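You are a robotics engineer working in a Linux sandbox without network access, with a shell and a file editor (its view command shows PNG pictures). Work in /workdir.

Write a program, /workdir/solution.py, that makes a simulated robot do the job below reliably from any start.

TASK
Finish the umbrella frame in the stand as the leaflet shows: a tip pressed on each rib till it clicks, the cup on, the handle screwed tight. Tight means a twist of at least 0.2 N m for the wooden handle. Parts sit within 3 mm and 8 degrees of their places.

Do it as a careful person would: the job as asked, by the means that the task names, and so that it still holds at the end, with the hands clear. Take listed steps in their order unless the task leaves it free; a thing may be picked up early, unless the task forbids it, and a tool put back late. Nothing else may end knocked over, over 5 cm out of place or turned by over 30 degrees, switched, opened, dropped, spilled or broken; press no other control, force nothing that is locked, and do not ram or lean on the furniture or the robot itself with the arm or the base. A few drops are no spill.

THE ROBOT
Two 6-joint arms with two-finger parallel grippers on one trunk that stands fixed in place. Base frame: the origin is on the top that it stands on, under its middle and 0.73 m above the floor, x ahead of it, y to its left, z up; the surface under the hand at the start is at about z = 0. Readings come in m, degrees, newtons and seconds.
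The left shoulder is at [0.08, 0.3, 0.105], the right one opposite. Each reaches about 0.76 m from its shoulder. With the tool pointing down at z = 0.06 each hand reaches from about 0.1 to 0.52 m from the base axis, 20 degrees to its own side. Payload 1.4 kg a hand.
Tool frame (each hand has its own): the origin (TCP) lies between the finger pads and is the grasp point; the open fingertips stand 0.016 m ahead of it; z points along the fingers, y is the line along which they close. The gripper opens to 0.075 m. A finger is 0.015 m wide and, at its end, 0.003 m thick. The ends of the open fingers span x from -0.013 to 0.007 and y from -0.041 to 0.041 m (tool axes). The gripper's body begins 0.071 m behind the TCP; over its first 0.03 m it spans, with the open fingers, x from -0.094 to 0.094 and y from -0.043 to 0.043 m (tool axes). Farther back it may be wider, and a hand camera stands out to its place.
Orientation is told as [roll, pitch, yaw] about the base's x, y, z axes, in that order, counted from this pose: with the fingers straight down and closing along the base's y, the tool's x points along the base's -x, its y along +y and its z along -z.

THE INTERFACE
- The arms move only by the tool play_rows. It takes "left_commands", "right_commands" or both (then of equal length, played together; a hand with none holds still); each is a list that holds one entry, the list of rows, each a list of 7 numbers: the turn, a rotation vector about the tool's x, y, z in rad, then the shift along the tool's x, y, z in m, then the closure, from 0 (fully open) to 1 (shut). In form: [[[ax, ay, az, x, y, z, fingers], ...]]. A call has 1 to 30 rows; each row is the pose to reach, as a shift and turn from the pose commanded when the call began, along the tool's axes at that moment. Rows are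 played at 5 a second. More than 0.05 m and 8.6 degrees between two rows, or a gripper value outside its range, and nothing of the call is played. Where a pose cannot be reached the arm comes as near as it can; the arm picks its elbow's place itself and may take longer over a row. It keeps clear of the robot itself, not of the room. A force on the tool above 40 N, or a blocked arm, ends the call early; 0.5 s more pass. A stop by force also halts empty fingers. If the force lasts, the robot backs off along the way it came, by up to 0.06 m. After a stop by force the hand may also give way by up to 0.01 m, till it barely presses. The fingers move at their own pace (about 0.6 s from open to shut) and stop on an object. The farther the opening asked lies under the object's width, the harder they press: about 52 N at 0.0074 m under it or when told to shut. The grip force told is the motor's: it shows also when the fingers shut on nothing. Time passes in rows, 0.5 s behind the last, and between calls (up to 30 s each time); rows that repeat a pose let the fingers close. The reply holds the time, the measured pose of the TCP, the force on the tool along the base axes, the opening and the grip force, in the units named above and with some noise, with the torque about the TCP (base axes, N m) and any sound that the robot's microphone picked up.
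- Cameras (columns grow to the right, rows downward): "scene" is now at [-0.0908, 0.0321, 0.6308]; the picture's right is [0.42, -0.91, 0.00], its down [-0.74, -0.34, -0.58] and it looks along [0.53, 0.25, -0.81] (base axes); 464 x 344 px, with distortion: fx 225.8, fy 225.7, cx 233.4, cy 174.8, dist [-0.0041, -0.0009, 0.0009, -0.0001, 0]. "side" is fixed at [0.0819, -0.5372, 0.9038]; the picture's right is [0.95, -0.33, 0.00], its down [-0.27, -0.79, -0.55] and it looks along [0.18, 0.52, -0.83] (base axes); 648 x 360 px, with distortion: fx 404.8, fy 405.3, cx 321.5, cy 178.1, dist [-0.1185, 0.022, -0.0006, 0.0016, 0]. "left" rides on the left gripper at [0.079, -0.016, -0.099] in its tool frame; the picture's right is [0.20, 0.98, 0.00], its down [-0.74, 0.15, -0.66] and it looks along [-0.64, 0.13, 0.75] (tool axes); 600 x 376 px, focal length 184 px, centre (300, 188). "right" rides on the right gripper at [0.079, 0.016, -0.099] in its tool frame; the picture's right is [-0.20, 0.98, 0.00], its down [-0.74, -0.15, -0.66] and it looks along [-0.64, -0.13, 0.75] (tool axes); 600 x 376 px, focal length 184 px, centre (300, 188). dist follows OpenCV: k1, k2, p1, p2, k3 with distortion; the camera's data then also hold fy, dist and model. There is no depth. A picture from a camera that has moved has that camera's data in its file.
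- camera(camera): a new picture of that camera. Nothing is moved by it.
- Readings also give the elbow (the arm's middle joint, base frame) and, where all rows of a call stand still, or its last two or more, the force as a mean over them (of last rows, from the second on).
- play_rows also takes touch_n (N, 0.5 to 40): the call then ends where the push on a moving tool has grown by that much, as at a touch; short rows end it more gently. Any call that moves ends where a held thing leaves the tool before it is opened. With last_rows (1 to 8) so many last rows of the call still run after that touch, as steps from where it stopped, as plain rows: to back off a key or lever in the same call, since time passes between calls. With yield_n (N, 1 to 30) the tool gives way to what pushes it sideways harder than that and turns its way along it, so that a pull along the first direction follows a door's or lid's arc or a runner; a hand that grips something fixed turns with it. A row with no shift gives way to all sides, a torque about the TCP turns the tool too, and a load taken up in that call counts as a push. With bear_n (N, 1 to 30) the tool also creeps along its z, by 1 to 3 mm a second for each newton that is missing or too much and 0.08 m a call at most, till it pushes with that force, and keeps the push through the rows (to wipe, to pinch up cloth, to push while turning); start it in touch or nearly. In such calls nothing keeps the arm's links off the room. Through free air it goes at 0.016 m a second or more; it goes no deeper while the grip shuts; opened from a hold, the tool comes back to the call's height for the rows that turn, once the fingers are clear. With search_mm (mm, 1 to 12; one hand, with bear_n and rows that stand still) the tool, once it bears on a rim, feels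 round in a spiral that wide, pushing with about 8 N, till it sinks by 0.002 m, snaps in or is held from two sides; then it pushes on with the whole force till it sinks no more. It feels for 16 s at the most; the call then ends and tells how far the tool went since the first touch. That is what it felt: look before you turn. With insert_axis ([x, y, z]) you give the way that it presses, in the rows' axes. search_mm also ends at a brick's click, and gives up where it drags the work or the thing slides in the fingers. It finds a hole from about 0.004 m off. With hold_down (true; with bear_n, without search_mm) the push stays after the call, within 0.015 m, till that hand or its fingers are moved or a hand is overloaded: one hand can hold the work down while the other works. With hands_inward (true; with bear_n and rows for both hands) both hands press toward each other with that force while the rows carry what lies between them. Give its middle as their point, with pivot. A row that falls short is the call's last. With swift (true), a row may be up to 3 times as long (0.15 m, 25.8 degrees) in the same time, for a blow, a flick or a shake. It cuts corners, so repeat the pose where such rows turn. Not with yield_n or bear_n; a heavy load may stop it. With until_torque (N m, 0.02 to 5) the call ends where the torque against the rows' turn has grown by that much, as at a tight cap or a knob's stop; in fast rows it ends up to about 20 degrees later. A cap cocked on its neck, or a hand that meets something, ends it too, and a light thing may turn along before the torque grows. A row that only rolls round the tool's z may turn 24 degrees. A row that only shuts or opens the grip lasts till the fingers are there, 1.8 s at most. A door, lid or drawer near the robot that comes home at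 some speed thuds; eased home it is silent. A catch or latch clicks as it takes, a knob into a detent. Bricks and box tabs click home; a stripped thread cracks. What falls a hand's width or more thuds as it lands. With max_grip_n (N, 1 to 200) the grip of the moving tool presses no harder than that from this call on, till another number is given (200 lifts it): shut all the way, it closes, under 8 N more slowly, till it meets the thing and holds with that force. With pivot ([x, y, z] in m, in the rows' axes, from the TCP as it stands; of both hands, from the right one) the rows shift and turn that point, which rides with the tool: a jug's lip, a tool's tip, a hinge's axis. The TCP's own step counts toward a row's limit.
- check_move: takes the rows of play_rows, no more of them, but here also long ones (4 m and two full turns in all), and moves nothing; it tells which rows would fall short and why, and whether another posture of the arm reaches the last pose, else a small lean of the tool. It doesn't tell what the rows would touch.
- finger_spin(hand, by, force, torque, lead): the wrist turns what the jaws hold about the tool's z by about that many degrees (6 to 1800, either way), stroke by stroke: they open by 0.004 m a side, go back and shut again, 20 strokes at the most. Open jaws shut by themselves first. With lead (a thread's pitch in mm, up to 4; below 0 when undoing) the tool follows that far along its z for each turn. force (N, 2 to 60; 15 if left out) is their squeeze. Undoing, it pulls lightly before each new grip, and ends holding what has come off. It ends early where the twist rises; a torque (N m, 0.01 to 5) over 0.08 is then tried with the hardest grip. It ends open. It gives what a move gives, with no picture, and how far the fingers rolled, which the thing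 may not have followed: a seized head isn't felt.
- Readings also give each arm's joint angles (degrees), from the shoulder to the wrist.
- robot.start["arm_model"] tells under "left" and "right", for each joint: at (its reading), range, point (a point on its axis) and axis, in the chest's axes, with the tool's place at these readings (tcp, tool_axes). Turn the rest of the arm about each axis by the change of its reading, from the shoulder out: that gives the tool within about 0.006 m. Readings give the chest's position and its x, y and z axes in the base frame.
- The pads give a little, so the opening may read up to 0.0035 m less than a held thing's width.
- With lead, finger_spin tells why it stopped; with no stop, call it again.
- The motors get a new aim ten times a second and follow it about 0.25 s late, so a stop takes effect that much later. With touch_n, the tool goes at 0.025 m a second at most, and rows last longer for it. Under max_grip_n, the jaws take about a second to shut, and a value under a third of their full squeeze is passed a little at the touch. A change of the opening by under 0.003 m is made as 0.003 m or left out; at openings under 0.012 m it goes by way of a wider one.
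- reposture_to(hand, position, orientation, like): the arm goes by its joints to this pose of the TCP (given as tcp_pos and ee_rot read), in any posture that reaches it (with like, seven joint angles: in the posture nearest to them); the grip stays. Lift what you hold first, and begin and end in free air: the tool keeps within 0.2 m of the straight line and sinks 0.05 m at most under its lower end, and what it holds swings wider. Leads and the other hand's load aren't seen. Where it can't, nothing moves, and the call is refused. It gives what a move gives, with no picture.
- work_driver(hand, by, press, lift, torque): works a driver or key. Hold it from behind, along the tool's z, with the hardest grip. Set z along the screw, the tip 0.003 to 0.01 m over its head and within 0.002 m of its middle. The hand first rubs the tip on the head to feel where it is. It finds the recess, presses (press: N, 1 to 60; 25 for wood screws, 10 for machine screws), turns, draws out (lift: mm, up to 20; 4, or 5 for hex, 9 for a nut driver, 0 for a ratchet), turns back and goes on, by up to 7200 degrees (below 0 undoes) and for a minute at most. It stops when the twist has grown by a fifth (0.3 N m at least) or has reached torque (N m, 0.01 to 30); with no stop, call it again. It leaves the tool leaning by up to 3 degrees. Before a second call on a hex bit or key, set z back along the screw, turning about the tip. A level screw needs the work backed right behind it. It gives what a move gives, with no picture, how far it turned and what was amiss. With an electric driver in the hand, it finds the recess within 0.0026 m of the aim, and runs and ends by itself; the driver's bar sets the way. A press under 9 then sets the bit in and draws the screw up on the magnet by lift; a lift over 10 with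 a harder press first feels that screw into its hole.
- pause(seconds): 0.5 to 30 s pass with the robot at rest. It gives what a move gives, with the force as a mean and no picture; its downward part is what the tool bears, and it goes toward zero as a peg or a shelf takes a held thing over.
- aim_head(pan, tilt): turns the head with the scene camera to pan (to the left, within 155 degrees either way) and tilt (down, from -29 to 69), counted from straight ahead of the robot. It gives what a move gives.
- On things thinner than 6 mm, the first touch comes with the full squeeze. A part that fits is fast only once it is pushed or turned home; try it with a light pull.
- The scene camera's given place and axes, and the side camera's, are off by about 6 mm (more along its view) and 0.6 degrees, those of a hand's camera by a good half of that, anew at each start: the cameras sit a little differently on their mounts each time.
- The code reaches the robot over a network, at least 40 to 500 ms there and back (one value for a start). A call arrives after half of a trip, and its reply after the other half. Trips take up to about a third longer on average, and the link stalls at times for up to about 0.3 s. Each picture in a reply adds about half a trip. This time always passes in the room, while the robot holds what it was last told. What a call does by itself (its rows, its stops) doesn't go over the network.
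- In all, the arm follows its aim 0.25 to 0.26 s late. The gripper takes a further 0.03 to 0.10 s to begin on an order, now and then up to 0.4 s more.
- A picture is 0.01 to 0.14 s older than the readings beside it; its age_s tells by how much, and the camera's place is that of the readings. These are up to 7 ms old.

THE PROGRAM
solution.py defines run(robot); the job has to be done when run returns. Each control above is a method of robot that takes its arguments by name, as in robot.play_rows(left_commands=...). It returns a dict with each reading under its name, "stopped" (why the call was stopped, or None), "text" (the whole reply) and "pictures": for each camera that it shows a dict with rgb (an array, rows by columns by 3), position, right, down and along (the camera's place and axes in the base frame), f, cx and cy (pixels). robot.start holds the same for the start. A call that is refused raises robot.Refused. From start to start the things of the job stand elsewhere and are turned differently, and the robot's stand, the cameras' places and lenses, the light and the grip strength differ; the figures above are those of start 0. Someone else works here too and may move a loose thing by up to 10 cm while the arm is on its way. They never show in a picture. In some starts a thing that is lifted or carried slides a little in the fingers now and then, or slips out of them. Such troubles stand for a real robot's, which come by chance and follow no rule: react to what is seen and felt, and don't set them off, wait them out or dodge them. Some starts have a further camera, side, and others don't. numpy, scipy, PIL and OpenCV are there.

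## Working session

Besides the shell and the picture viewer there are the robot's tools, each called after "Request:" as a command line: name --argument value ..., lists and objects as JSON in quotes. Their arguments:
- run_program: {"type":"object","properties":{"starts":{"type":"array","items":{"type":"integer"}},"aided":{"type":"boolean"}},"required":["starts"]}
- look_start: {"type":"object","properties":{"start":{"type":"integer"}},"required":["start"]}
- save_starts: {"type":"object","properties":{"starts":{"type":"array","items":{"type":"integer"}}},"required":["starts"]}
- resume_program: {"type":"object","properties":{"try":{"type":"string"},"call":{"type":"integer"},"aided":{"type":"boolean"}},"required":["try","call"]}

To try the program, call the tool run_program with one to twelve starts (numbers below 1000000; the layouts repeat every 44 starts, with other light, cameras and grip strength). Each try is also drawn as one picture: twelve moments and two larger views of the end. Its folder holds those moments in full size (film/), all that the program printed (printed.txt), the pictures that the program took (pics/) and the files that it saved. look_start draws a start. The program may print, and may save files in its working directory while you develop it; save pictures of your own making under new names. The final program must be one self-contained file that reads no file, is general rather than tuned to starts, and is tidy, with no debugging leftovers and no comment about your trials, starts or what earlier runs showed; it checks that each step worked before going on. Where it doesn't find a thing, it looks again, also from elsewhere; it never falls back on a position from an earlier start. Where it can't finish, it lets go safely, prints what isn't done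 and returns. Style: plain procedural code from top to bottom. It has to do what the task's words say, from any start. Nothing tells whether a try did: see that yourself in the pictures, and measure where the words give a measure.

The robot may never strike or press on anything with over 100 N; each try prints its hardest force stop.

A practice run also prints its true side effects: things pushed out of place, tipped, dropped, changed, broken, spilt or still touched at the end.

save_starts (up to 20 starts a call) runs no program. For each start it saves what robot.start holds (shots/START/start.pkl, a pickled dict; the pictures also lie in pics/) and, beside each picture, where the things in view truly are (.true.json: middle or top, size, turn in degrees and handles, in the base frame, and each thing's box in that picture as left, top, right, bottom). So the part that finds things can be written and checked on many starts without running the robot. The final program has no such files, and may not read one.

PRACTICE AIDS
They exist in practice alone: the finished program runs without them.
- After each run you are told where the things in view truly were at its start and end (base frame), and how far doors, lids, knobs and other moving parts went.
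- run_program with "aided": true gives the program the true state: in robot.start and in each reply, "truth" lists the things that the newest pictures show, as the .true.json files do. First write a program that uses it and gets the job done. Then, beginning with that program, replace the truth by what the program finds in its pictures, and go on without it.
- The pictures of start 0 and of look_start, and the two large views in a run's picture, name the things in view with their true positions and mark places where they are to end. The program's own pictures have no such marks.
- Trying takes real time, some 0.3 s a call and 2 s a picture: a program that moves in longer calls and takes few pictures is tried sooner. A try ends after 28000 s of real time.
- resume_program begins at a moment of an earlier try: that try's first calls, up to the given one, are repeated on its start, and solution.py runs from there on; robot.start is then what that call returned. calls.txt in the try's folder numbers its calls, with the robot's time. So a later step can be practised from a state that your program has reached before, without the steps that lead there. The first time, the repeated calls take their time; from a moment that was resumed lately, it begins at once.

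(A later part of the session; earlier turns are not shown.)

```bash
cd /workdir && cat src/00_head.py src/40_see.py src/45_look.py src/50_begin.py
```

```text
"""Finishes the umbrella frame: eight tips pressed on the ribs, the cup on the stud, the handle screwed tight.

The stand serves as the measuring frame: each arm is calibrated on pictures of it, and while one hand
brings a part the other hand's camera watches from the side. Lengths are in metres, angles in radians.
"""
import functools
import itertools
import math
import re
import pickle, builtins, time  #dbg

import cv2
import numpy as np
from scipy.optimize import least_squares
from scipy.sparse.csgraph import dijkstra
from scipy.spatial.distance import cdist
from scipy.spatial.transform import Rotation

LINK = {}   # the robot and its last readings
ARM = {}    # for each side: commanded pose, opening, calibration, camera mount, what it holds
WORLD = {}  # the stand, wall, leaflet, boards and loose parts, as last seen

UP = np.array([0.0, 0.0, 1.0])
SIGN = {"left": 1.0, "right": -1.0}
OTHER = {"left": "right", "right": "left"}
DEG = math.pi / 180
RANDOM = np.random.default_rng(0)
np.set_printoptions(precision=4, suppress=True, linewidth=200)  #dbg
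DBG = {"log": [], "file": None, "t0": time.time()}  #dbg
def log(*a):  #dbg
    if DBG["file"] is None: DBG["file"] = open("log.txt", "w")  #dbg
    builtins.print("[%d %.0fs]" % (len(DBG["log"]) - 1, LINK.get("reply", {}).get("t", 0)), *a, file=DBG["file"], flush=True)  #dbg
def mm(v):  #dbg
    return np.round(np.array(v) * 1000, 1)  #dbg
def note(tag, r):  #dbg
    import copy  #dbg
    d = {k: v for k, v in r.items() if k != "pictures"}  #dbg
    d["tag"] = tag  #dbg
    d["state"] = pickle.dumps((ARM, {k: v for k, v in WORLD.items() if k != "views"}))  #dbg
    d["pictures"] = {c: dict(p) for c, p in r.get("pictures", {}).items()}  #dbg
    if "truth" in r: DBG["truth"] = r["truth"]  #dbg
    for t in r.get("truth", []):  #dbg
        if t["name"] == "frame stand": DBG["stand0"] = np.array(t["centre"]) * [1, 1, 0]  #dbg
    DBG["log"].append(d)  #dbg
def dump():  #dbg
    log("real time", round(time.time() - DBG["t0"]), "cpu", round(time.process_time()))  #dbg
    pickle.dump(DBG["log"], open("log.pkl", "wb"))  #dbg
    pickle.dump((ARM, {k: v for k, v in WORLD.items() if k != "views"}), open("state.pkl", "wb"))  #dbg
def resume(robot, run, i):  #dbg
    e = pickle.load(open(f"/workdir/runs/{run}/log.pkl", "rb"))[i]  #dbg
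    a, w = pickle.loads(e["state"]); ARM.update(a); WORLD.update(w)  #dbg
    LINK.update(robot=robot, reply=robot.start, heard=""); note("start", robot.start)  #dbg
def truth(name, near):  #dbg
    ts = [t for t in DBG.get("truth", []) if name in t["name"] and "board" not in t["name"] and "leaflet" not in t["name"] and (name == "cup" or "cup" not in t["name"])]  #dbg
    if not ts: return None  #dbg
    t = min(ts, key=lambda t: np.linalg.norm(np.array(t["centre"]) - near))  #dbg
    return t["centre"], t["yaw"], t["tilt"]  #dbg
def truth_error(part):  #dbg
    t = truth(part["kind"], middle_of(part))  #dbg
    return "%s %s" % (mm(middle_of(part) - WORLD["stand"] - (t[0] - DBG["stand0"])), t[2]) if t and "stand0" in DBG else None  #dbg
def show(p):  #dbg
    return "%s %s yaw %d tilt %d score %.2f fit %.2f err %s" % (p["kind"], mm(middle_of(p)).round(), yaw_of(p["axis"]) / DEG, angle_between(p["axis"], UP) / DEG, p.get("score", 0), p.get("fit", 0), truth_error(p))  #dbg


# ---------------------------------------------------------------- pictures and edges

STEPS = np.arange(-10, 10.01, 0.5)
# Straight edges of the open left hand in its tool frame, from one end to the other.
FINGER_EDGES = np.array([
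    [7.4, -39.5, 10.7, 7.5, -43.5, -10.9], [7.1, -44.9, -16.0, 7.2, -60.4, -52.7], [7.4, -61.3, -55.0, 7.6, -61.5, -61.0],
    [4.8, -60.7, -62.8, -38.0, -61.0, -62.6], [-14.8, -37.5, 7.6, -68.7, -42.0, -40.5], [7.2, 39.9, 9.5, 7.5, 43.6, -13.3],
    [7.5, 45.1, -18.1, 7.1, 57.2, -45.7], [6.1, 60.3, -51.7, 6.5, 60.0, -68.0], [-23.7, 40.1, 1.1, -60.8, 45.3, -27.5],
    [-5.1, -28.6, -68.6, -5.7, -0.6, -68.5], [5.4, 5.8, -63.3, 5.9, 14.8, -63.5], [3.2, 60.4, -69.9, -17.4, 57.7, -69.6]]) / 1000


def make_view(picture):
    """A picture with its camera: place p, axes R, focal lengths f and centre c."""
    u, _, vt = np.linalg.svd(np.array([picture["right"], picture["down"], picture["along"]], float).T)
    return dict(rgb=cv2.GaussianBlur(np.asarray(picture["rgb"], np.float32), (0, 0), 0.6), size=np.shape(picture["rgb"])[:2],
                p=np.array(picture["position"], float), R=u @ vt, f=np.array([picture["f"], picture.get("fy", picture["f"])], float),
                c=np.array([picture["cx"] - 0.5, picture["cy"] - 0.5]), dist=np.array(picture.get("dist", np.zeros(5)), float))


def project(view, points):
    X = (np.asarray(points, float) - view["p"]) @ view["R"]
    n = X[..., :2] / np.maximum(X[..., 2:], 1e-3)
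    if view["dist"].any():
        k1, k2, p1, p2, k3 = view["dist"]
        x, y = n[..., 0], n[..., 1]
        r2 = np.minimum(x * x + y * y, 2.5)
        g = 1 + r2 * (k1 + r2 * (k2 + r2 * k3))
        n = np.stack([x * g + 2 * p1 * x * y + p2 * (r2 + 2 * x * x), y * g + p1 * (r2 + 2 * y * y) + 2 * p2 * x * y], -1)
    return n * view["f"] + view["c"]


def ray(view, uv):
    n = (np.asarray(uv, float).reshape(-1, 2) - view["c"]) / view["f"]
    if view["dist"].any():
        n = cv2.undistortPoints(n[:, None], np.eye(3), view["dist"])[:, 0]
    d = np.c_[n, np.ones(len(n))] @ view["R"].T
    return (d / np.linalg.norm(d, axis=1, keepdims=True)).reshape(np.shape(uv)[:-1] + (3,))


def on_level(view, uv, z):
    d = ray(view, uv)
    return view["p"] + d * ((z - view["p"][2]) / np.minimum(d[..., 2:], -1e-3))


def sample(image, uv):
    flat = np.clip(uv, -1e4, 1e4).astype(np.float32).reshape(-1, 2)
    rows = np.pad(flat, ((0, 256 - len(flat) % 256), (0, 0))).reshape(-1, 256, 2)
    values = cv2.remap(image, rows, None, cv2.INTER_LINEAR, borderMode=cv2.BORDER_REPLICATE)
    return values.reshape((-1,) + image.shape[2:])[:len(flat)].reshape(np.shape(uv)[:-1] + image.shape[2:])


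def inside(view, uv, margin=3):
    h, w = view["size"]
    return (uv[..., 0] > margin) & (uv[..., 0] < w - 1 - margin) & (uv[..., 1] > margin) & (uv[..., 1] < h - 1 - margin)


def moved(view, shift, turn=np.zeros(3)):
    return dict(view, p=view["p"] + shift, R=rot(turn) @ view["R"])


def normals(view, sites):
    """Where sites (point, tangent, half width) lie in the picture, and their normals there."""
    uv = project(view, sites[:, :3])
    t = project(view, sites[:, :3] + sites[:, 3:6] * 1e-4) - uv
    t /= np.linalg.norm(t, axis=1, keepdims=True) + 1e-12
    return uv, np.c_[-t[:, 1], t[:, 0]]


def measure(view, sites, sigma):
    """Finds the edge, or for a site with a width the dark line, next to each site: pixels, normals and weights."""
    uv, n = normals(view, sites)
    along = np.c_[n[:, 1], -n[:, 0]][:, None] * 0.7
    grid = uv[:, None] + STEPS[None, :, None] * n[:, None]
    profile = sum(sample(view["rgb"], grid + k * along) for k in (-1, 0, 1)) / 3
    response = np.zeros(profile.shape[:2])
    response[:, 1:-1] = np.sqrt(((profile[:, 2:] - profile[:, :-2]) ** 2).mean(2))
    for i in np.nonzero(sites[:, 6])[0]:
        w = int(np.clip(round(2 * sites[i, 6] * view["f"][0] / norm(sites[i, :3] - view["p"]) + 2), 3, 8))
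        grey = profile[i].mean(1)
        left, right = grey[:-2 * w] - grey[w:-w], grey[2 * w:] - grey[w:-w]
        response[i] = np.pad(0.3 * (np.maximum(np.minimum(left, right), 0) + np.maximum((left + right) / 2, 0)), w)
    peak = np.pad((response[:, 1:-1] >= response[:, 2:]) & (response[:, 1:-1] > response[:, :-2]), ((0, 0), (1, 1)))
    strength = response / (response + 6)
    score = peak * strength * np.exp(-0.5 * (STEPS / sigma) ** 2)
    i, k = np.arange(len(sites)), np.clip(score.argmax(1), 1, len(STEPS) - 2)
    a, b, c = response[i, k - 1], response[i, k], response[i, k + 1]
    offset = STEPS[k] + 0.25 * np.clip((a - c) / np.minimum(a - 2 * b + c, -1e-6), -1, 1)
    return uv + offset[:, None] * n, n, strength[i, k] ** 2 * (score[i, k] > 0.01) * inside(view, uv)


def edge_directions(view):
    gx, gy = (cv2.Sobel(view["rgb"], cv2.CV_32F, *order, ksize=3) / 8 for order in ((1, 0), (0, 1)))
    doubled = np.dstack([(gx * gx - gy * gy).mean(2), (2 * gx * gy).mean(2)])
    return cv2.GaussianBlur(doubled / ((gx * gx + gy * gy).mean(2) + 16)[..., None], (0, 0), 1.2)


def best_shift(view, directions, sites, reach):
    """The shift in pixels under which the sites best meet edges of their direction, and how well."""
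    uv, n = normals(view, sites)
    seen = inside(view, uv, 0)
    padded = cv2.copyMakeBorder(directions, reach, reach, reach, reach, cv2.BORDER_CONSTANT)
    score = np.zeros((2 * reach + 1, 2 * reach + 1))
    for (u, v), (nx, ny) in zip(np.round(uv[seen]).astype(int), n[seen]):
        score += padded[v:v + 2 * reach + 1, u:u + 2 * reach + 1] @ np.array([nx * nx - ny * ny, 2 * nx * ny])
    v, u = np.unravel_index(score.argmax(), score.shape)
    return np.array([u - reach, v - reach], float), score.max() / max(seen.sum(), 60)


def gradients(view, points, n):
    """How many pixels each point moves along its normal for a shift of a metre."""
    X = (points - view["p"]) @ view["R"]
    return np.c_[n, -(n * X[:, :2]).sum(1) / X[:, 2]] * view["f"][0] / X[:, 2:] @ view["R"].T


def fit_view(view, prior, sites_from, doubt, sigmas):
    """Moves a camera till known edges meet the picture's; doubt is how far the prior's place and axes may be off."""
    info = np.diag(np.repeat(doubt, 3) ** -2.0)
    for sigma in sigmas:
        sites = sites_from(view["p"])
        points = sites[:, :3]
        found, n, w = measure(view, sites, sigma)
        for _ in range(4):
            miss = ((found - project(view, points)) * n).sum(1)
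            g = gradients(view, points, n)
            J = np.c_[-g, np.cross(g, points - view["p"])]
            weight = w / (1 + (miss / (0.35 * sigma)) ** 2) / 0.6 ** 2
            back = np.r_[prior["p"] - view["p"], rotvec(prior["R"] @ view["R"].T)]
            view = moved(view, *np.linalg.solve(J.T * weight @ J + info, J.T @ (weight * miss) + info @ back).reshape(2, 3))
    return view, float((w * np.exp(-(miss / 0.5) ** 2)).sum() / max(inside(view, project(view, points)).sum(), 60))


def line_sites(a, b, n, half_width=0.0):
    return np.array([np.r_[a + t * (b - a), unit(b - a), half_width] for t in np.linspace(0, 1, n)])


def stand_sites(eye):
    """The stand's edges as an eye sees them; the eye and the sites count from the middle of its foot."""
    a = np.radians(np.arange(2.5, 360, 5))
    circle = np.c_[np.cos(a), np.sin(a), 0 * a, -np.sin(a), np.cos(a), 0 * a, 0 * a]
    toward = circle[:, :3] @ eye
    near, far = (RING_TOP, RING_BOTTOM) if eye[2] > RING_BOTTOM else (RING_BOTTOM, RING_TOP)
    sites = [circle[shown] * [r, r, 1, 1, 1, 1, 1] + [0, 0, z, 0, 0, 0, 0] for r, z, shown in (
        (RING_OUT, near, (toward < RING_OUT) | (toward > RING_OUT + 0.02)), (RING_OUT, far, toward > RING_OUT),
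        (RING_IN, near, (toward > RING_IN) | (toward < RING_IN - 0.02)), (RING_IN, far, toward < RING_IN - 0.02),
        (FOOT_R, FOOT_H, toward < FOOT_R), (FOOT_R, 0.0, toward > FOOT_R))]
    for k in range(8):
        foot = RIB_CIRCLE * heading(k * math.pi / 4)
        bare = SHAPES["tip"]["seat"] if k in WORLD["tipped"] else RIB_TOP
        sites.append(line_sites(foot + UP * (RING_TOP + 0.003), foot + UP * (bare - 0.003), 4 if k in WORLD["tipped"] else 7, RIB_R))
    posts = [(POST_CIRCLE * heading((k + 0.25) * math.pi / 2), POST_R, 0.025, RING_BOTTOM - 0.01, 10) for k in range(4)]
    for foot, r, low, high, n in posts + [(0 * UP, SHAFT_R, 0.17, 0.182, 3)] * (not WORLD["on stud"]):
        across = unit(np.cross(UP, eye - foot)) * r
        sites += [line_sites(foot + s * across + UP * low, foot + s * across + UP * high, n) for s in (-1, 1)]
    sites = np.vstack(sites)
    hidden = np.zeros(len(sites), bool)
    for z in (RING_TOP, RING_BOTTOM):
        t = (z - eye[2]) / (sites[:, 2] - eye[2] + 1e-9)
        r = np.hypot(*(eye[:2] + t[:, None] * (sites[:, :2] - eye[:2])).T)
        hidden |= (t > 0) & (t < 0.93) & (r > RING_IN - 0.002) & (r < RING_OUT + 0.002)
    return sites[~hidden]


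def fit_to_stand(view, stand, doubt):
    """The view with its camera placed by the stand's edges, and how well they fit."""
    view = moved(view, -stand)
    sites, directions, aim = stand_sites(view["p"]), edge_directions(view), UP * 0.15 - view["p"]
    reach = int(view["f"][0] * 2.2 * math.hypot(doubt[1], doubt[0] / norm(aim))) + 3
    guesses = []
    for nearer, roll in itertools.product((-1.2, 0, 1.2), (-1.4, 0, 1.4) if doubt[1] > 0.02 else (0,)):
        guess = moved(view, unit(aim) * nearer * doubt[0], unit(aim) * roll * doubt[1])
        shift, score = best_shift(guess, directions, sites, reach)
        uv = project(guess, UP * 0.15)
        guesses.append((score, moved(guess, 0, np.cross(ray(guess, uv + shift), ray(guess, uv)))))
    guesses.sort(key=lambda g: -g[0])
    view, score = max((fit_view(g, view, stand_sites, doubt, (3, 2, 2, 1.5, 1, 1)) for _, g in guesses[:3]), key=lambda f: f[1])
    return moved(view, stand), score


def fit_to_fingers(view, side):
    """Places a hand's camera, given in the tool frame, by the edges of the open fingers."""
    sites = np.vstack([line_sites(a, b, 8) for a, b in FINGER_EDGES.reshape(-1, 2, 3) * [1, SIGN[side], 1]])
    directions, n = cv2.GaussianBlur(edge_directions(view), (0, 0), 2.0), normals(view, sites)[1]
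    shifts = np.array(list(itertools.product(np.arange(-0.014, 0.0141, 0.0014), repeat=3)))
    met = sample(directions, project(view, sites[:, :3] - shifts[:, None]))
    scores = (met * np.c_[n[:, 0] ** 2 - n[:, 1] ** 2, 2 * n[:, 0] * n[:, 1]]).sum((1, 2))
    fits = [fit_view(moved(view, shifts[i]), view, lambda eye: sites, (0.004, 0.006), (4, 3, 2, 1.5, 1)) for i in np.argsort(-scores)[:3]]
    return max(fits, key=lambda f: f[1])


@functools.cache
def skin(kind):
    """Points and normals all over a part that stands at the origin: along its profile, then round its axis."""
    profile = np.array(SHAPES[kind]["profile"]) / 1000
    corners, rows = np.vstack([profile[0] * [1, 0], profile, profile[-1] * [1, 0]]), []
    for a, b in zip(corners, corners[1:]):
        (dh, dr), n = unit(b - a), 2 + int(16 * norm(b - a) / SHAPES[kind]["height"])
        rows += [[(r, 0, h), (dh, 0, -dr)] for h, r in np.linspace(a, b, n)]
    return np.stack([(np.array(rows) @ rz(a).T).reshape(-1, 6) for a in np.linspace(0, 2 * math.pi, 49)], 1)


def outline(eye, part):
    """Sites on the outline of a part and on the rims of the end that shows."""
    shape, axes, mesh = SHAPES[part["kind"]], turn_onto(UP, part["axis"]), skin(part["kind"])
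    eye = (eye - part["base"]) @ axes
    facing, sites = ((eye - mesh[..., :3]) * mesh[..., 3:]).sum(2), []
    for a, b in ((np.s_[1:], np.s_[:-1]), (np.s_[:, 1:], np.s_[:, :-1])):
        edge = facing[a] * facing[b] < 0
        t = (facing[a][edge] / (facing[a][edge] - facing[b][edge]))[:, None]
        points, normal = np.hsplit(mesh[a][edge] * (1 - t) + mesh[b][edge] * t, 2)
        sites.append(np.c_[points, np.cross(normal, eye - points)])
    turns = np.linspace(0, 2 * math.pi, 40)
    circle = np.c_[np.cos(turns), np.sin(turns), 0 * turns, -np.sin(turns), np.cos(turns), 0 * turns]
    sites = np.vstack(sites + [circle * r + [0, 0, h, 0, 0, 0] for h, r, way in shape["rims"] if way * unit(eye - UP * h)[2] > 0.25])
    sight = unit(eye - UP * shape["height"] / 2)
    cells = np.round(sites[:, :3] @ turn_onto(UP, sight)[:, :2] / (0.0015 if part["kind"] == "tip" else 0.003))
    before = sites[:, None, :3] + sight * np.linspace(0.1, 1, 8)[:, None] * shape["height"]
    depth = np.interp(before[..., 2], *np.transpose(shape["profile"]) / 1000, 0, 0) - np.hypot(before[..., 0], before[..., 1])
    sites, cells = sites[depth.max(1) < 0.0003], cells[depth.max(1) < 0.0003]
    points, tangents = np.hsplit(sites[np.unique(cells @ [1, 1000], return_index=True)[1]], 2)
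    return np.c_[part["base"] + points @ axes.T, tangents / np.linalg.norm(tangents, axis=1, keepdims=True) @ axes.T, 0 * points[:, 0]]


def fit_part(views, part, doubt, sigmas, shift=0.0):
    """Fits a part's place and axis to its outline, beginning a shift away; doubt is how far its grip point may be off
    sideways and in height, and how far it may be tilted and turned."""
    about = SHAPES[part["kind"]]["grip"][0]
    point0, axis0 = point_of(part, about), part["axis"]
    point, axis = point0 + shift, axis0
    info = np.diag(np.repeat(doubt, (2, 1, 2, 1)) ** -2.0)
    for sigma in sigmas:
        found, turn = [], np.eye(3)
        for view in views:
            sites = outline(view["p"], dict(part, base=point - about * axis, axis=axis))
            sites = sites[visible(view, sites[:, :3])]
            found.append((view, sites[:, :3] - point, *measure(view, sites, sigma)))
        for _ in range(4):
            H, b, scores = info + 1e8 * np.outer(*[np.r_[0, 0, 0, axis]] * 2), info @ np.r_[point0 - point, np.cross(axis, axis0)], []
            for view, arms, pixels, n, w in found:
                arms = arms @ turn.T
                miss = ((pixels - project(view, point + arms)) * n).sum(1)
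                g = gradients(view, point + arms, n)
                J = np.c_[g, np.cross(arms, g)]
                weight = w / (1 + (miss / (0.4 * sigma)) ** 2) / 0.5 ** 2
                H, b = H + J.T * weight @ J, b + J.T @ (weight * miss)
                scores.append(float((w * np.exp(-(miss / 0.6) ** 2)).sum() / max(len(w), 20)))
            step = np.linalg.solve(H, b)
            point, turn, axis = point + step[:3], rot(step[3:]) @ turn, rot(step[3:]) @ axis
    return dict(part, base=point - about * axis, axis=axis), scores


def track(views, poses, shifts, doubt, trust=0.0):
    """The best fit of a part near any of these poses, shifted by any of these shifts, and how well each view shows it.
    The first pose is the expected one; a fit with another axis has to be better by the trust in that."""
    def surprise(part):
        return trust * (1 - math.exp(-(angle_between(part["axis"], poses[0]["axis"]) / (12 * DEG)) ** 2))

    scores = np.zeros((len(poses), len(shifts))) - [[surprise(pose)] for pose in poses]
    for view in views:
        directions = edge_directions(view)
        for i, pose in enumerate(poses):
            sites = outline(view["p"], pose)
            n, shown = normals(view, sites)[1], visible(view, sites[:, :3])
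            met = sample(directions, project(view, sites[:, :3] + shifts[:, None]))
            scores[i] += (met * np.c_[n[:, 0] ** 2 - n[:, 1] ** 2, 2 * n[:, 0] * n[:, 1]]).sum(2) @ shown / max(shown.sum(), 25)
            if pose["kind"] != "cup":
                scores[i] += 0.4 * seen_as(view, pose["kind"], part_balls(pose)[:, :3] + shifts[:, None]).mean(1)
    likely = {0, *np.argsort(-scores.max(1))[:3]}
    fits = [fit_part(views, poses[i], doubt, (2.5, 2, 1.5, 1, 1), shifts[scores[i].argmax()]) for i in likely]
    return max(fits, key=lambda fit: sum(fit[1]) - surprise(fit[0]))


# ---------------------------------------------------------------- taking pictures

def picture_from(camera):
    """A new view, with the arms as they stood for it."""
    reply = LINK["robot"].camera(camera=camera)
    note("picture " + camera, reply)  #dbg
    view = dict(make_view(reply["pictures"][camera]), camera=camera)
    view["arms"] = np.vstack([arm_balls(side, joints_now(side), 0.0)[FINGER_BALLS:] for side in SIGN])
    view["hands"] = {side: (*tool(side), LINK["reply"][side + "_grip_width"]) for side in SIGN}
    view["n"] = len(DBG["log"]) - 1; DBG["log"][-1].update(arms=view["arms"], hands=view["hands"])  #dbg
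    return view


def find_mount(side):
    """Measures where a hand's camera sits, against its own fingers."""
    view, (p, R) = picture_from(side), read_pose(side)
    nominal = dict(view, p=R.T @ (view["p"] - p), R=R.T @ view["R"])
    fitted, score = fit_to_fingers(nominal, side)
    log("mount", side, mm(fitted["p"]), round(score, 2))  #dbg
    if ARM[side]["mount"] is None or score > ARM[side]["mount"][2]:
        ARM[side].update(mount=(fitted["p"], fitted["R"], score), lens={key: view[key] for key in ("f", "c", "dist", "size")})
    return score > 0.42


def place_view(view, side, q):
    p, R = true_pose(side, q)
    view.update(p=p + R @ ARM[side]["mount"][0], R=R @ ARM[side]["mount"][1], side=side, q=q, tool=(p, R))
    DBG["log"][view["n"]].update(view=(view["p"], view["R"]), tool=(p, R), q=q)  #dbg
    return view


def look(side):
    """A picture from a hand, placed by the arm's joints."""
    return place_view(picture_from(side), side, joints_now(side))


def view_from(side, q, other_q):
    """The view, without its picture, that a hand's camera would have with both arms at these joint values."""
    joints, widths = {side: q, OTHER[side]: other_q}, {side: WIDEST, OTHER[side]: LINK["reply"][OTHER[side] + "_grip_width"]}
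    p, R = true_pose(side, q)
    return dict(ARM[side]["lens"], p=p + R @ ARM[side]["mount"][0], R=R @ ARM[side]["mount"][1],
                arms=np.vstack([arm_balls(each, joints[each], 0.0)[FINGER_BALLS:] for each in SIGN]),
                hands={each: (*true_pose(each, joints[each]), widths[each]) for each in SIGN})


def look_at_stand(side):
    """A picture from a hand, placed by the stand in it; None where the stand isn't made out."""
    view, known = look(side), len(ARM[side]["seen"])
    fitted, score = fit_to_stand(view, WORLD["stand"], (0.012, 0.06) if known == 0 else (0.005, 0.025) if known < 4 else (0.003, 0.012))
    R = fitted["R"] @ ARM[side]["mount"][1].T
    fitted["tool"] = (fitted["p"] - R @ ARM[side]["mount"][0], R)
    log("locate", side, round(score, 2), mm(fitted["tool"][0] - view["tool"][0]), np.round(np.degrees(rotvec(fitted["R"] @ view["R"].T)), 1))  #dbg
    DBG["log"][view["n"]].update(view=(fitted["p"], fitted["R"]), tool=fitted["tool"], score=score)  #dbg
    return fitted if score > 0.22 else None


# ---------------------------------------------------------------- getting ready

def begin(robot):
    LINK.update(robot=robot, reply=robot.start, heard="")
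    WORLD.update({"tipped": set(), "on stud": [], "parts": [], "boards": [], "refuted": [], "failed": [], "installs": {}, "table": {},
                  "doubt": np.array([0.012, 0.012, 0.002])})
    for side in SIGN:
        ARM[side] = dict(command=read_pose(side), adrift=True, drag=np.zeros((2, 6)), opening=WIDEST, cal=np.zeros(12), seen=[], held=None,
                         mount=None, first=ik(side, *read_pose(side)))
    note("start", robot.start)  #dbg


def raise_arm(side):
    """Draws a hand back and up from the table, measures its camera against the wall, and parks it."""
    spot = np.array([0.28, SIGN[side] * BASE_Y, 0.0])
    play(side, through(side, [ik(side, spot + UP * 0.2, tool_axes(0, 30 * DEG))]))
    for lean, height in ((50, 0.33), (70, 0.38), (35, 0.28)):
        q = ik(side, spot + UP * height, tool_axes(0, lean * DEG))
        play(side, through(side, [q, q]))
        if find_mount(side):
            break
    play(side, through(side, [PARKED, PARKED]))


def find_stand(view):
    """Where the stand is, going by one picture, and how well its edges fit there."""
    directions, guesses = edge_directions(view), []
    for x, y in itertools.product(np.arange(0.15, 0.56, 0.08), np.arange(-0.28, 0.29, 0.08)):
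        spot = np.array([x, y, 0.0])
        local = moved(view, -spot)
        shift, score = best_shift(local, directions, stand_sites(local["p"]), int(view["f"][0] * 0.05 / norm(local["p"])) + 2)
        guesses.append((score, spot + on_level(local, project(local, UP * 0.1) + shift, 0.1) * [1, 1, 0]))
    guesses.sort(key=lambda g: -g[0])
    fitted, score, spot = max(((*fit_to_stand(view, spot, (0.012, 0.012)), spot) for _, spot in guesses[:3]), key=lambda f: f[1])
    return on_level(view, project(fitted, spot + UP * 0.08), 0.08) * [1, 1, 0], score


def learn_from(view):
    ARM[view["side"]]["seen"].append((view["q"], *view["tool"]))
    calibrate(view["side"])


def calibrate_arm(side):
    """Looks at the stand from several poses and fits the arm's offsets to them; returns the views."""
    views, outward = [], yaw_of(WORLD["stand"] - arm_base(side))
    for turn, lean, back, height in ((0, 35, 0.08, 0.26), (35, 35, 0.07, 0.25), (0, 25, 0.03, 0.245), (-35, 35, 0.07, 0.25),
                                     (0, 50, 0.12, 0.22), (20, 45, 0.05, 0.29), (-20, 45, 0.05, 0.29), (0, 40, 0.11, 0.28)):
        yaw = outward + turn * DEG
        q = joints_for(side, WORLD["stand"] - back * heading(yaw) + UP * height, tool_axes(yaw, lean * DEG))
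        if len(views) < 5 and slack(q) > 0 and travel(side, q):
            view = look_at_stand(side)
            if view:
                learn_from(view)
                views.append(view)
    log("cal", side, np.round(np.degrees(ARM[side]["cal"][:6]), 1), mm(ARM[side]["cal"][6:]))  #dbg
    return views


def recentre(views):
    """Corrects the stand's place by what both arms say of it, and places the views anew."""
    shift = -np.mean([start_error(side, ARM[side]["cal"]) for side in SIGN], 0) * [1, 1, 0]
    WORLD.update(stand=WORLD["stand"] + shift, doubt=np.full(3, 0.002))
    for side, arm in ARM.items():
        arm["seen"] = [(q, p + shift, R) for q, p, R in arm["seen"]]
        calibrate(side)
    log("recentre", mm(shift), mm(WORLD["stand"]))  #dbg
    return [moved(view, shift) for view in views]
```

```bash
cd /workdir && cat src/55_find.py src/58_survey.py
```

```text
# ---------------------------------------------------------------- finding things

COUNT = {"tip": 8, "cup": 1, "handle": 1}
LYING = [math.cos(rise) * heading(yaw) + math.sin(rise) * UP for rise in np.radians([3, -22, 22, -55]) for yaw in np.arange(20) * math.pi / 10]
STANDING = [UP] + [math.cos(0.42) * UP + math.sin(0.42) * heading(yaw) for yaw in np.arange(8) * math.pi / 4]


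def ramp(x, low, high):
    return np.clip((x - low) / (high - low), 0, 1)


def level_grid(low, high, step, z=0.0):
    x, y = np.meshgrid(np.arange(low[0], high[0], step), np.arange(low[1], high[1], step), indexing="ij")
    return np.dstack([x, y, np.full(x.shape, z)])


def behind_fingers(eye, points, p, R, width):
    eye, sight = (eye - p) @ R, (points - eye) @ R
    hidden = np.zeros(len(points), bool)
    for side, (beyond, end) in itertools.product((-1, 1), ((0.0012, 0.017), (0.005, 0.014), (0.012, -0.016), (0.022, -0.045))):
        t = (side * (width / 2 + beyond) - eye[1]) / (sight[:, 1] + 1e-9)
        x, z = eye[0] + t * sight[:, 0], eye[2] + t * sight[:, 2]
        hidden |= (t > 0) & (t < 1) & (x < 0.0085) & (z < end) & (z > -0.075) & (x > z - 0.025)
    return hidden


def visible(view, points):
    """Which points are in the picture and not behind an arm, the frame or the leaflet."""
    eye, flat = view["p"], points.reshape(-1, 3)
    shaft = [(0, 0, z, 0.014) for z in np.arange(0.03, 0.15, 0.02)]
    balls = np.vstack([view["arms"], np.vstack([CAGE[:40], shaft]) + np.r_[WORLD["stand"], 0], frame_balls(view.get("target"))])
    balls = balls[np.linalg.norm(balls[:, :3] - eye, axis=1) > balls[:, 3] + 0.03].astype(np.float32)
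    shown = inside(view, project(view, flat)) & ((flat - eye) @ view["R"][:, 2] > 0.02)
    sight, centres = (flat[shown] - eye).astype(np.float32), balls[:, :3] - eye.astype(np.float32)
    far = np.linalg.norm(sight, axis=1, keepdims=True)
    along = sight / far @ centres.T
    hidden = ((along > np.sqrt((centres ** 2).sum(1) - balls[:, 3] ** 2)) & (along < far)).any(1)
    for hand in view["hands"].values():
        hidden |= behind_fingers(eye, flat[shown], *hand)
    if "leaflet" in WORLD:
        planes = leaflet_solid()[:5]
        toward, outside = sight @ planes[:, :3].T, planes[:, :3] @ eye - planes[:, 3] - 0.004
        t = -outside / (toward + 1e-9)
        hidden |= np.where(toward < 0, t, 0).max(1) < np.where(toward > 0, t, 1).min(1).clip(max=1)
    shown[shown] = ~hidden
    return shown.reshape(points.shape[:-1])


def colours(view):
    """How much each pixel looks like each thing, going by its colour against the table's."""
    if "colours" not in view:
        grid = level_grid((0.0, -0.45), (0.6, 0.55), 0.012)
        logs = np.log(view["rgb"] + 6)
        below = sample(logs, project(view, grid))[visible(view, grid)]
        if len(below) > 150:
            green = 2 * below[:, 1] - below[:, 0] - below[:, 2]
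            WORLD["table"][view["camera"]] = np.median(below[np.abs(green - np.percentile(green, 75)) < 0.04], 0)
        logs = logs - WORLD["table"].get(view["camera"], np.log(np.float32([135, 149, 130])))
        red, blue, light = logs[..., 0] - logs[..., 1], logs[..., 2] - logs[..., 1], logs[..., 1]
        view["colours"] = dict(
            table=ramp(np.hypot(red, blue), 0.1, 0.05), board=ramp(np.hypot(red - 0.33, blue + 0.23), 0.19, 0.11),
            cup=ramp(np.hypot(red - 0.09, blue - 0.105), 0.09, 0.05) * ramp(light, -0.65, -0.35),
            tip=ramp(red + 0.6 * blue, 0.33, 0.62),
            handle=ramp(red, 0.12, 0.2) * ramp(red, 0.75, 0.55) * ramp(light, -0.1, -0.35) * ramp(red + 1.3 * blue, 0.04, 0.13))
    return view["colours"]


def seen_as(view, kind, points):
    return sample(colours(view)[kind], project(view, points))


def find_wall(view):
    """How far ahead the table ends."""
    grid = level_grid(WORLD["stand"][:2] + 0.1, WORLD["stand"][:2] + (0.6, 0.35), 0.005)
    shown = visible(view, grid)
    table = ((seen_as(view, "table", grid) - 0.4) * shown).sum(1)
    return float(grid[np.cumsum(table).argmax(), 0, 0])


def find_leaflet(views, near, reach, step):
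    """The leaflet's front left corner and the way it leans, and how well its lower edges show there."""
    corners = level_grid(near[:2] - reach, near[:2] + reach, step).reshape(-1, 1, 3)
    best = (-1.0, None)
    for yaw in np.radians(np.arange(-16, 16.1, 1)):
        along, rising = heading(yaw - math.pi / 2), heading(yaw) * math.sin(LEAFLET_LEAN) + UP * math.cos(LEAFLET_LEAN)
        edges = [(along * s, rising) for s in np.linspace(0.01, LEAFLET_WIDTH - 0.01, 14)]
        edges += [(along * s + rising * h, along * way) for h in (0.01, 0.03, 0.05) for s, way in ((0, 1), (LEAFLET_WIDTH, -1))]
        points, inward = np.array(edges).transpose(1, 0, 2)
        score = np.mean([sum(seen_as(view, "table", corners + points - d * inward) - seen_as(view, "table", corners + points + d * inward)
                             for d in (0.004, 0.01)).mean(1) for view in views], 0) / 2
        best = max(best, (float(score.max()), (corners[score.argmax(), 0], float(yaw))), key=lambda b: b[0])
    return best[1], best[0]


def find_boards(views, low, high, step, boards):
    """Fits the boards (size, yaws to try, where it was last seen or None) to the wood that the views show."""
    grid = level_grid(low, high, step)
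    wood, weight = np.zeros(grid.shape[:2], np.float32), np.full(grid.shape[:2], 0.3, np.float32)
    for view in views:
        shown = visible(view, grid[::2, ::2] + UP * 0.006).repeat(2, 0).repeat(2, 1)[:grid.shape[0], :grid.shape[1]]
        footprint = np.minimum(*(seen_as(view, "board", grid + UP * z) for z in (0.001, BOARD_TOP)))
        table = np.maximum(*(seen_as(view, "table", grid + UP * z) for z in (0.001, BOARD_TOP)))
        wood, weight = wood + shown * (footprint - table), weight + shown
    wood, found = (wood / weight).astype(np.float32), []
    for size, yaws, last in boards:
        half = int((math.hypot(*size) / 2 + 0.012) / step)
        around, best = level_grid((-half, -half), (half + 0.5, half + 0.5), 1)[..., :2] * step, (-1.0, None)
        for yaw in yaws:
            out = (np.abs(around @ rz(yaw)[:2, :2]) - np.array(size) / 2).max(2)
            kernel = (np.clip(-out / step, -0.5, 0.5) * np.where(out > 0, out < 0.012, 0.25 + 0.75 * (out > -0.012))).astype(np.float32)
            score = cv2.filter2D(wood, -1, kernel / np.abs(kernel).sum(), borderType=cv2.BORDER_CONSTANT)
            if last:
                score = score - 60 * (((grid - last["centre"]) ** 2).sum(2) + (0.1 * (yaw - last["yaw"])) ** 2)
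            centre = grid.reshape(-1, 3)[score.argmax()]
            best = max(best, (float(score.max()), dict(centre=centre, yaw=float(yaw), size=size, top=BOARD_TOP)), key=lambda b: b[0])
        found.append(dict(best[1], score=best[0]))
        wood[(np.abs((grid - best[1]["centre"]) @ rz(best[1]["yaw"]))[..., :2] < np.array(size) / 2).all(2)] = 0
    return found


def skin_balls(kind, axis):
    """Balls about a part's middle that fill what shows in its own colour; the cup's wall mirrors the table."""
    if kind != "cup":
        return part_balls(dict(kind=kind, base=-axis * SHAPES[kind]["height"] / 2, axis=axis))
    return np.array([(*(turn_onto(UP, axis) @ (0.0135 * heading(a) + UP * 0.0075)), 0.0055) for a in np.arange(12) * math.pi / 6])


def resting(kind, axis, middles):
    """The height of a part's middle where it rests with this axis on what is under it."""
    points = (skin(kind)[::2, ::4, :3].reshape(-1, 3) - UP * SHAPES[kind]["height"] / 2) @ turn_onto(UP, axis).T
    points = points[np.argsort(points[:, 2])]
    points = points[np.unique(np.round(points[:, :2] / SHAPES[kind]["height"] * 4) @ [1, 100], return_index=True)[1]]
    return (support_under(middles[:, None] + points) - points[:, 2]).max(1)


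def match_part(views, images, kind, seed):
    """The poses near a seed in which a resting part's silhouette best covers its colour, the best first."""
    shape = SHAPES[kind]
    step = 0.0012 if kind == "tip" else 0.0022
    half, reach = int(shape["height"] * 0.5 / step + 8), 11
    half += 6 * (kind == "cup")
    middles = level_grid(seed[:2] - reach * step, seed[:2] + reach * step, step).reshape(-1, 3)
    axes = STANDING if kind == "cup" else [UP] + LYING[:None if support_under(seed + 0.04 * np.array(LYING[:20])).any() else 20]
    placed = [middles + np.outer(resting(kind, axis, middles), UP) for axis in axes]
    scores, weight = np.zeros((len(axes), len(middles))), 0.05
    for view, image in zip(views, images):
        u = unit(np.cross(seed - view["p"], view["R"][:, 1]))
        frame = np.array([u, unit(np.cross(seed - view["p"], u))])
        size = half + 3 * reach
        plane = level_grid((-size, -size), (size + 0.5, size + 0.5), 1)[..., :2] * step
        shown = visible(view, (seed + plane @ frame)[::3, ::3]).repeat(3, 0).repeat(3, 1)[:2 * size + 1, :2 * size + 1]
        share = shown[size - half:size + half, size - half:size + half].mean()
        if share < 0.3:
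            continue
        patch = sample(image, project(view, seed + plane @ frame))
        inner, trust = plane[3 * reach:-3 * reach, 3 * reach:-3 * reach], min(1.0, 0.25 / norm(seed - view["p"]))
        weight += trust * share
        for i, axis in enumerate(axes):
            balls = skin_balls(kind, axis)
            out = (np.linalg.norm(inner[:, :, None] - balls[:, :3] @ frame.T, axis=3) - balls[:, 3]).min(2)
            within, rim = ramp(out, step / 2, -step / 2), ramp(out, -step / 2, step / 2) * (out < 3.5 * step)
            response = cv2.filter2D(patch * shown, -1, within / within.sum()) - cv2.filter2D(patch, -1, rim / rim.sum())
            response = (response + cv2.dilate(response, np.ones((5, 5), np.uint8))) / 2
            scores[i] += trust * sample(response, ((placed[i] - seed) @ frame.T / step + size)[:, ::-1])
    poses = []
    for axis, points, score in zip(axes, placed, scores / weight):
        if 0.1 < abs(axis[2]) < 0.95:
            uphill = unit(axis * [1, 1, 0]) * shape["height"] / 2 * (-2 if kind == "cup" else np.sign(axis[2]))
            score = score - 0.04 - 0.3 * (support_under(points + uphill, 0.002) <= support_under(points - uphill))
        score = score - 0.3 * np.abs(points[:, 2] - points[:, 2].min())
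        poses.append(dict(kind=kind, base=points[score.argmax()] - axis * shape["height"] / 2, axis=axis, score=float(score.max())))
    return sorted(poses, key=lambda pose: -pose["score"])


def on_table(views, spot):
    """Whether the table or a board shows on both sides of a spot."""
    ring = spot * [1, 1, 0] + 0.045 * np.array(LYING[:20])
    shown = np.max([visible(view, ring) * np.maximum(seen_as(view, "table", ring), seen_as(view, "board", ring)) for view in views], 0)
    return np.minimum(shown[:10], shown[10:]).max() > 0.4


def find_parts(views, kind, low, high, most):
    """The parts of one kind that the views show within a rectangle of the table, each as a list of likely poses."""
    images = [colours(view)[kind].copy() for view in views]
    step, size = (0.003, 0.003) if kind == "tip" else (0.005, 0.008)
    grid = level_grid(low, high, step)
    grid[..., 2] = support_under(grid) + {"tip": 0.006, "cup": 0.016, "handle": 0.015}[kind]
    pixels = [project(view, grid) for view in views]
    shown = [visible(view, grid[::2, ::2]).repeat(2, 0).repeat(2, 1)[:grid.shape[0], :grid.shape[1]] for view in views]
    untried, found = (grid[..., 0] < WORLD["wall"] - 0.02), []
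    for _ in range(most + 6):
        evidence = sum(s * sample(image, uv) for s, image, uv in zip(shown, images, pixels)) / (sum(shown) + 0.2)
        evidence = cv2.morphologyEx(evidence.astype(np.float32), cv2.MORPH_TOPHAT, np.ones((11, 11), np.uint8))
        evidence = cv2.GaussianBlur(evidence, (0, 0), size / step) * untried
        if evidence.max() < 0.12:
            break
        seed = grid.reshape(-1, 3)[evidence.argmax()]
        poses = match_part(views, images, kind, seed)
        untried &= np.linalg.norm(grid - seed, axis=2) > 2.5 * size
        if poses[0]["score"] > {"tip": 0.15, "cup": 0.25, "handle": 0.25}[kind] and on_table(views, seed):
            found.append(poses)
            for view, image in zip(views, images):
                for ball in skin_balls(kind, poses[0]["axis"]) + np.r_[middle_of(poses[0]), 0]:
                    radius = (ball[3] + 0.003) * view["f"][0] / max((ball[:3] - view["p"]) @ view["R"][:, 2], 0.03)
                    cv2.circle(image, tuple(np.clip(project(view, ball[:3]), -1e4, 1e4).round().astype(int)), int(radius + 1.5), 0, -1)
    return sorted(found, key=lambda poses: -poses[0]["score"])[:most]


def refine(views, poses):
    """The better of a part's likeliest pose and the one that points the other way, once fitted to the close views that show it."""
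    fits = []
    for part in (poses[0], next((pose for pose in poses if pose["axis"] @ poses[0]["axis"] < -0.8), poses[1])):
        tilt = 0.2 if 0.1 < abs(part["axis"][2]) < 0.95 else 0.02
        each = [fit_part([view], part, (0.005, 0.0005, tilt, 0.2), (4, 3, 2, 1.5, 1, 1)) for view in views]
        weights = np.array([scores[0] for _, scores in each]) ** 2 + 1e-6
        axis, middle = (weights @ [read(fit) for fit, _ in each] / weights.sum() for read in (lambda fit: fit["axis"], middle_of))
        part = dict(part, axis=unit(axis), base=middle - unit(axis) * SHAPES[part["kind"]]["height"] / 2)
        fits.append((math.sqrt(weights.mean()) + part["score"], part))
        part["fit"] = math.sqrt(weights.mean())  #dbg
    log("      refine", poses[0]["kind"], [(round(p["score"], 2), round(s - p["score"], 2)) for s, p in fits])  #dbg
    return max(fits, key=lambda fit: fit[0])[1]


def shows(view, part):
    """How much of a part's colour a view shows where the part should be."""
    points = skin_balls(part["kind"], part["axis"])[:, :3] + middle_of(part)
    shown = visible(view, points)
    return float((seen_as(view, part["kind"], points) * shown).sum() / max(shown.sum(), 1))


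# ---------------------------------------------------------------- keeping track of things

def update_parts(views, low, high, close):
    """Puts what the views show within a rectangle of the table in place of what was known there; distant views only cast doubt."""
    def in_sight(part):
        within = (low < middle_of(part)[:2]).all() and (middle_of(part)[:2] < high).all()
        return within and any(visible(view, part_balls(part)[:, :3] + UP * 0.005).mean() > 0.7 for view in views)

    for kind in COUNT if views else ():
        loose = COUNT[kind] - (len(WORLD["tipped"]) if kind == "tip" else kind in WORLD["on stud"])
        loose -= sum(arm["held"] is not None and arm["held"]["kind"] == kind for arm in ARM.values())
        found = [refine(views, poses) if close else poses[0] for poses in find_parts(views, kind, low, high, loose)] if loose else []
        found = [part for part in found if part["score"] > 0.5 or all(norm(middle_of(part) - spot) > 0.02 for spot in WORLD["refuted"])]
        unseen = [part for part in WORLD["parts"] if part["kind"] == kind and all(norm(middle_of(part) - middle_of(new)) > 0.015 for new in found)]
        found += [dict(part, score=part["score"] * (0.5 if in_sight(part) else 1)) for part in unseen if not (close and in_sight(part))]
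        WORLD["parts"] = [part for part in WORLD["parts"] if part["kind"] != kind] + sorted(found, key=lambda part: -part["score"])[:loose]


def survey(views):
    """Finds the boards and the loose parts on the whole table."""
    low, high = np.array([-0.05, -0.55]), np.array([WORLD["wall"], 0.6])
    WORLD["boards"] = find_boards(views, low, high, 0.003, [(size, np.radians(np.arange(-90, 90, 2)), None) for size in BOARD_SIZES])
    update_parts(views, low, high, close=False)
    for b in WORLD["boards"]: log("board", mm(b["centre"]), round(b["yaw"] / DEG), round(b["score"], 2))  #dbg
    for p in WORLD["parts"]: log("  part", show(p))  #dbg


def overview(pan=0, tilt=55):
    """A picture from the head, placed by the stand."""
    take(LINK["robot"].aim_head(pan=pan, tilt=tilt))
    view = picture_from("scene")
    fitted, score = fit_to_stand(view, WORLD["stand"], (0.007, 0.011))
    return fitted if score > 0.15 else view


def inspect(part, side):
    """Renews what is known around a part by two looks from above; returns the part as it is now, or None if it is gone."""
    spot = middle_of(part)
    views = views_of(spot, 2, side)
    if not views:
        WORLD["parts"] = [other for other in WORLD["parts"] if other is not part]
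    for i, board in enumerate(WORLD["boards"] if views else ()):
        if (np.abs((spot - board["centre"]) @ rz(board["yaw"]))[:2] - np.array(board["size"]) / 2).max() < 0.04:
            tried = (board["size"], board["yaw"] + np.radians(np.arange(-5, 5.1, 1)), board)
            WORLD["boards"][i] = find_boards(views, board["centre"][:2] - 0.14, board["centre"][:2] + 0.14, 0.0015, [tried])[0]
            log("   board moved", mm(WORLD["boards"][i]["centre"] - board["centre"]), round((WORLD["boards"][i]["yaw"] - board["yaw"]) / DEG))  #dbg
    update_parts(views, spot[:2] - 0.075, spot[:2] + 0.075, close=True)
    near = [other for other in WORLD["parts"] if other["kind"] == part["kind"] and norm(middle_of(other) - spot) < 0.03]
    if not near:
        WORLD["refuted"].append(spot)
        WORLD["lost"] = spot
    return min(near, key=lambda other: norm(middle_of(other) - spot), default=None)


def views_of(spot, count, favoured=None):
    """Pictures of a spot on the table from above and from directions well apart, by whichever hand gets a good look."""
    def cost(option):
        return option[0] + sum(0.5 * max(0.0, 0.65 - angle_between(option[3], spot - view["p"])) for view in views)

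    room, options, views = obstacles(), [], []
    for side, turn, lean, height, short in itertools.product(SIGN, (0, -0.4, 0.4, -0.8, 0.8, -1.2, 1.2), (-0.4, -0.1, 0.2, 0.5),
                                                             (0.07, 0.12, 0.17, 0.24), (-0.03, 0.02, 0.08, 0.16)):
        yaw = yaw_of(spot - arm_base(side)) + turn
        q = joints_for(side, spot - short * heading(yaw) + UP * height, tool_axes(yaw, lean))
        if comfort(side, q, WIDEST, room) > 0.4 and clearance(side, q, WIDEST, room) > 0.016:
            view = view_from(side, q, PARKED)
            sight = spot - view["p"]
            if angle_between(sight, view["R"][:, 2]) < 36 * DEG:
                hidden = 1 - visible(view, spot + UP * 0.005 + 0.012 * np.array(LYING[:20:4])).mean()
                options.append((norm(sight) + 0.15 * angle_between(sight, -UP) + 0.4 * hidden + 0.05 * (side != favoured) + 0.03 * RANDOM.random(),
                                side, q, sight))
    for _ in range(count + 3):
        if options and len(views) < count:
            options.sort(key=cost)
            _, side, q, _ = options.pop(0)
            if norm((tool(OTHER[side])[0] - spot)[:2]) < 0.2:
                park(OTHER[side])
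            if travel(side, q, WIDEST):
                views.append(look(side))
    return views


def search(kind, near=None):
    """Looks for a part that isn't where it was: near a spot, from the head, and last with the hands all over the table."""
    def found():
        return any(part["kind"] == kind and part["score"] > 0.2 for part in WORLD["parts"])

    log("SEARCH", kind, near)  #dbg
    views = [] if near is None else views_of(near * [1, 1, 0], 2)
    for side in SIGN:
        park(side)
    survey([overview()] + views)
    spots = [WORLD["stand"] + (x, y, 0) for x, y in ((0, 0.09), (0, -0.09), (0.17, 0.12), (0.1, -0.2))]
    spots += [np.array([x, y, 0.0]) for x, y in ((0.13, 0.14), (0.13, -0.14), (0.2, 0.36), (0.2, -0.36), (0.45, 0.38), (0.42, -0.38))]
    for spot in spots:
        if not found():
            update_parts(views_of(spot, 1), spot[:2] - 0.2, spot[:2] + 0.2, close=False)
    return found()


def get_ready():
    """Finds the stand, the room and the parts, and calibrates both arms; tells whether that worked."""
    for side in SIGN:
        raise_arm(side)
    for pan, tilt in ((0, 55), (12, 50), (-12, 60), (0, 40)):
        take(LINK["robot"].aim_head(pan=pan, tilt=tilt))
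        scene = picture_from("scene")
        WORLD["stand"], score = find_stand(scene)
        log("stand", mm(WORLD["stand"]), score, truth("frame stand", WORLD["stand"]))  #dbg
        if score > 0.15:
            break
    else:
        return False
    WORLD["wall"] = find_wall(scene) - 0.005
    WORLD["leaflet"] = find_leaflet([scene], WORLD["stand"] + (0.13, -0.05, 0), 0.12, 0.005)[0]
    views = []
    for side in SIGN:
        views += calibrate_arm(side)
        park(side)
    if min(len(arm["seen"]) for arm in ARM.values()) < 2:
        return False
    views = recentre(views)
    scene = overview()
    WORLD["wall"] = find_wall(scene) - 0.005
    WORLD["leaflet"] = find_leaflet([scene], WORLD["leaflet"][0], 0.03, 0.002)[0]
    survey([scene] + views)
    return True
```

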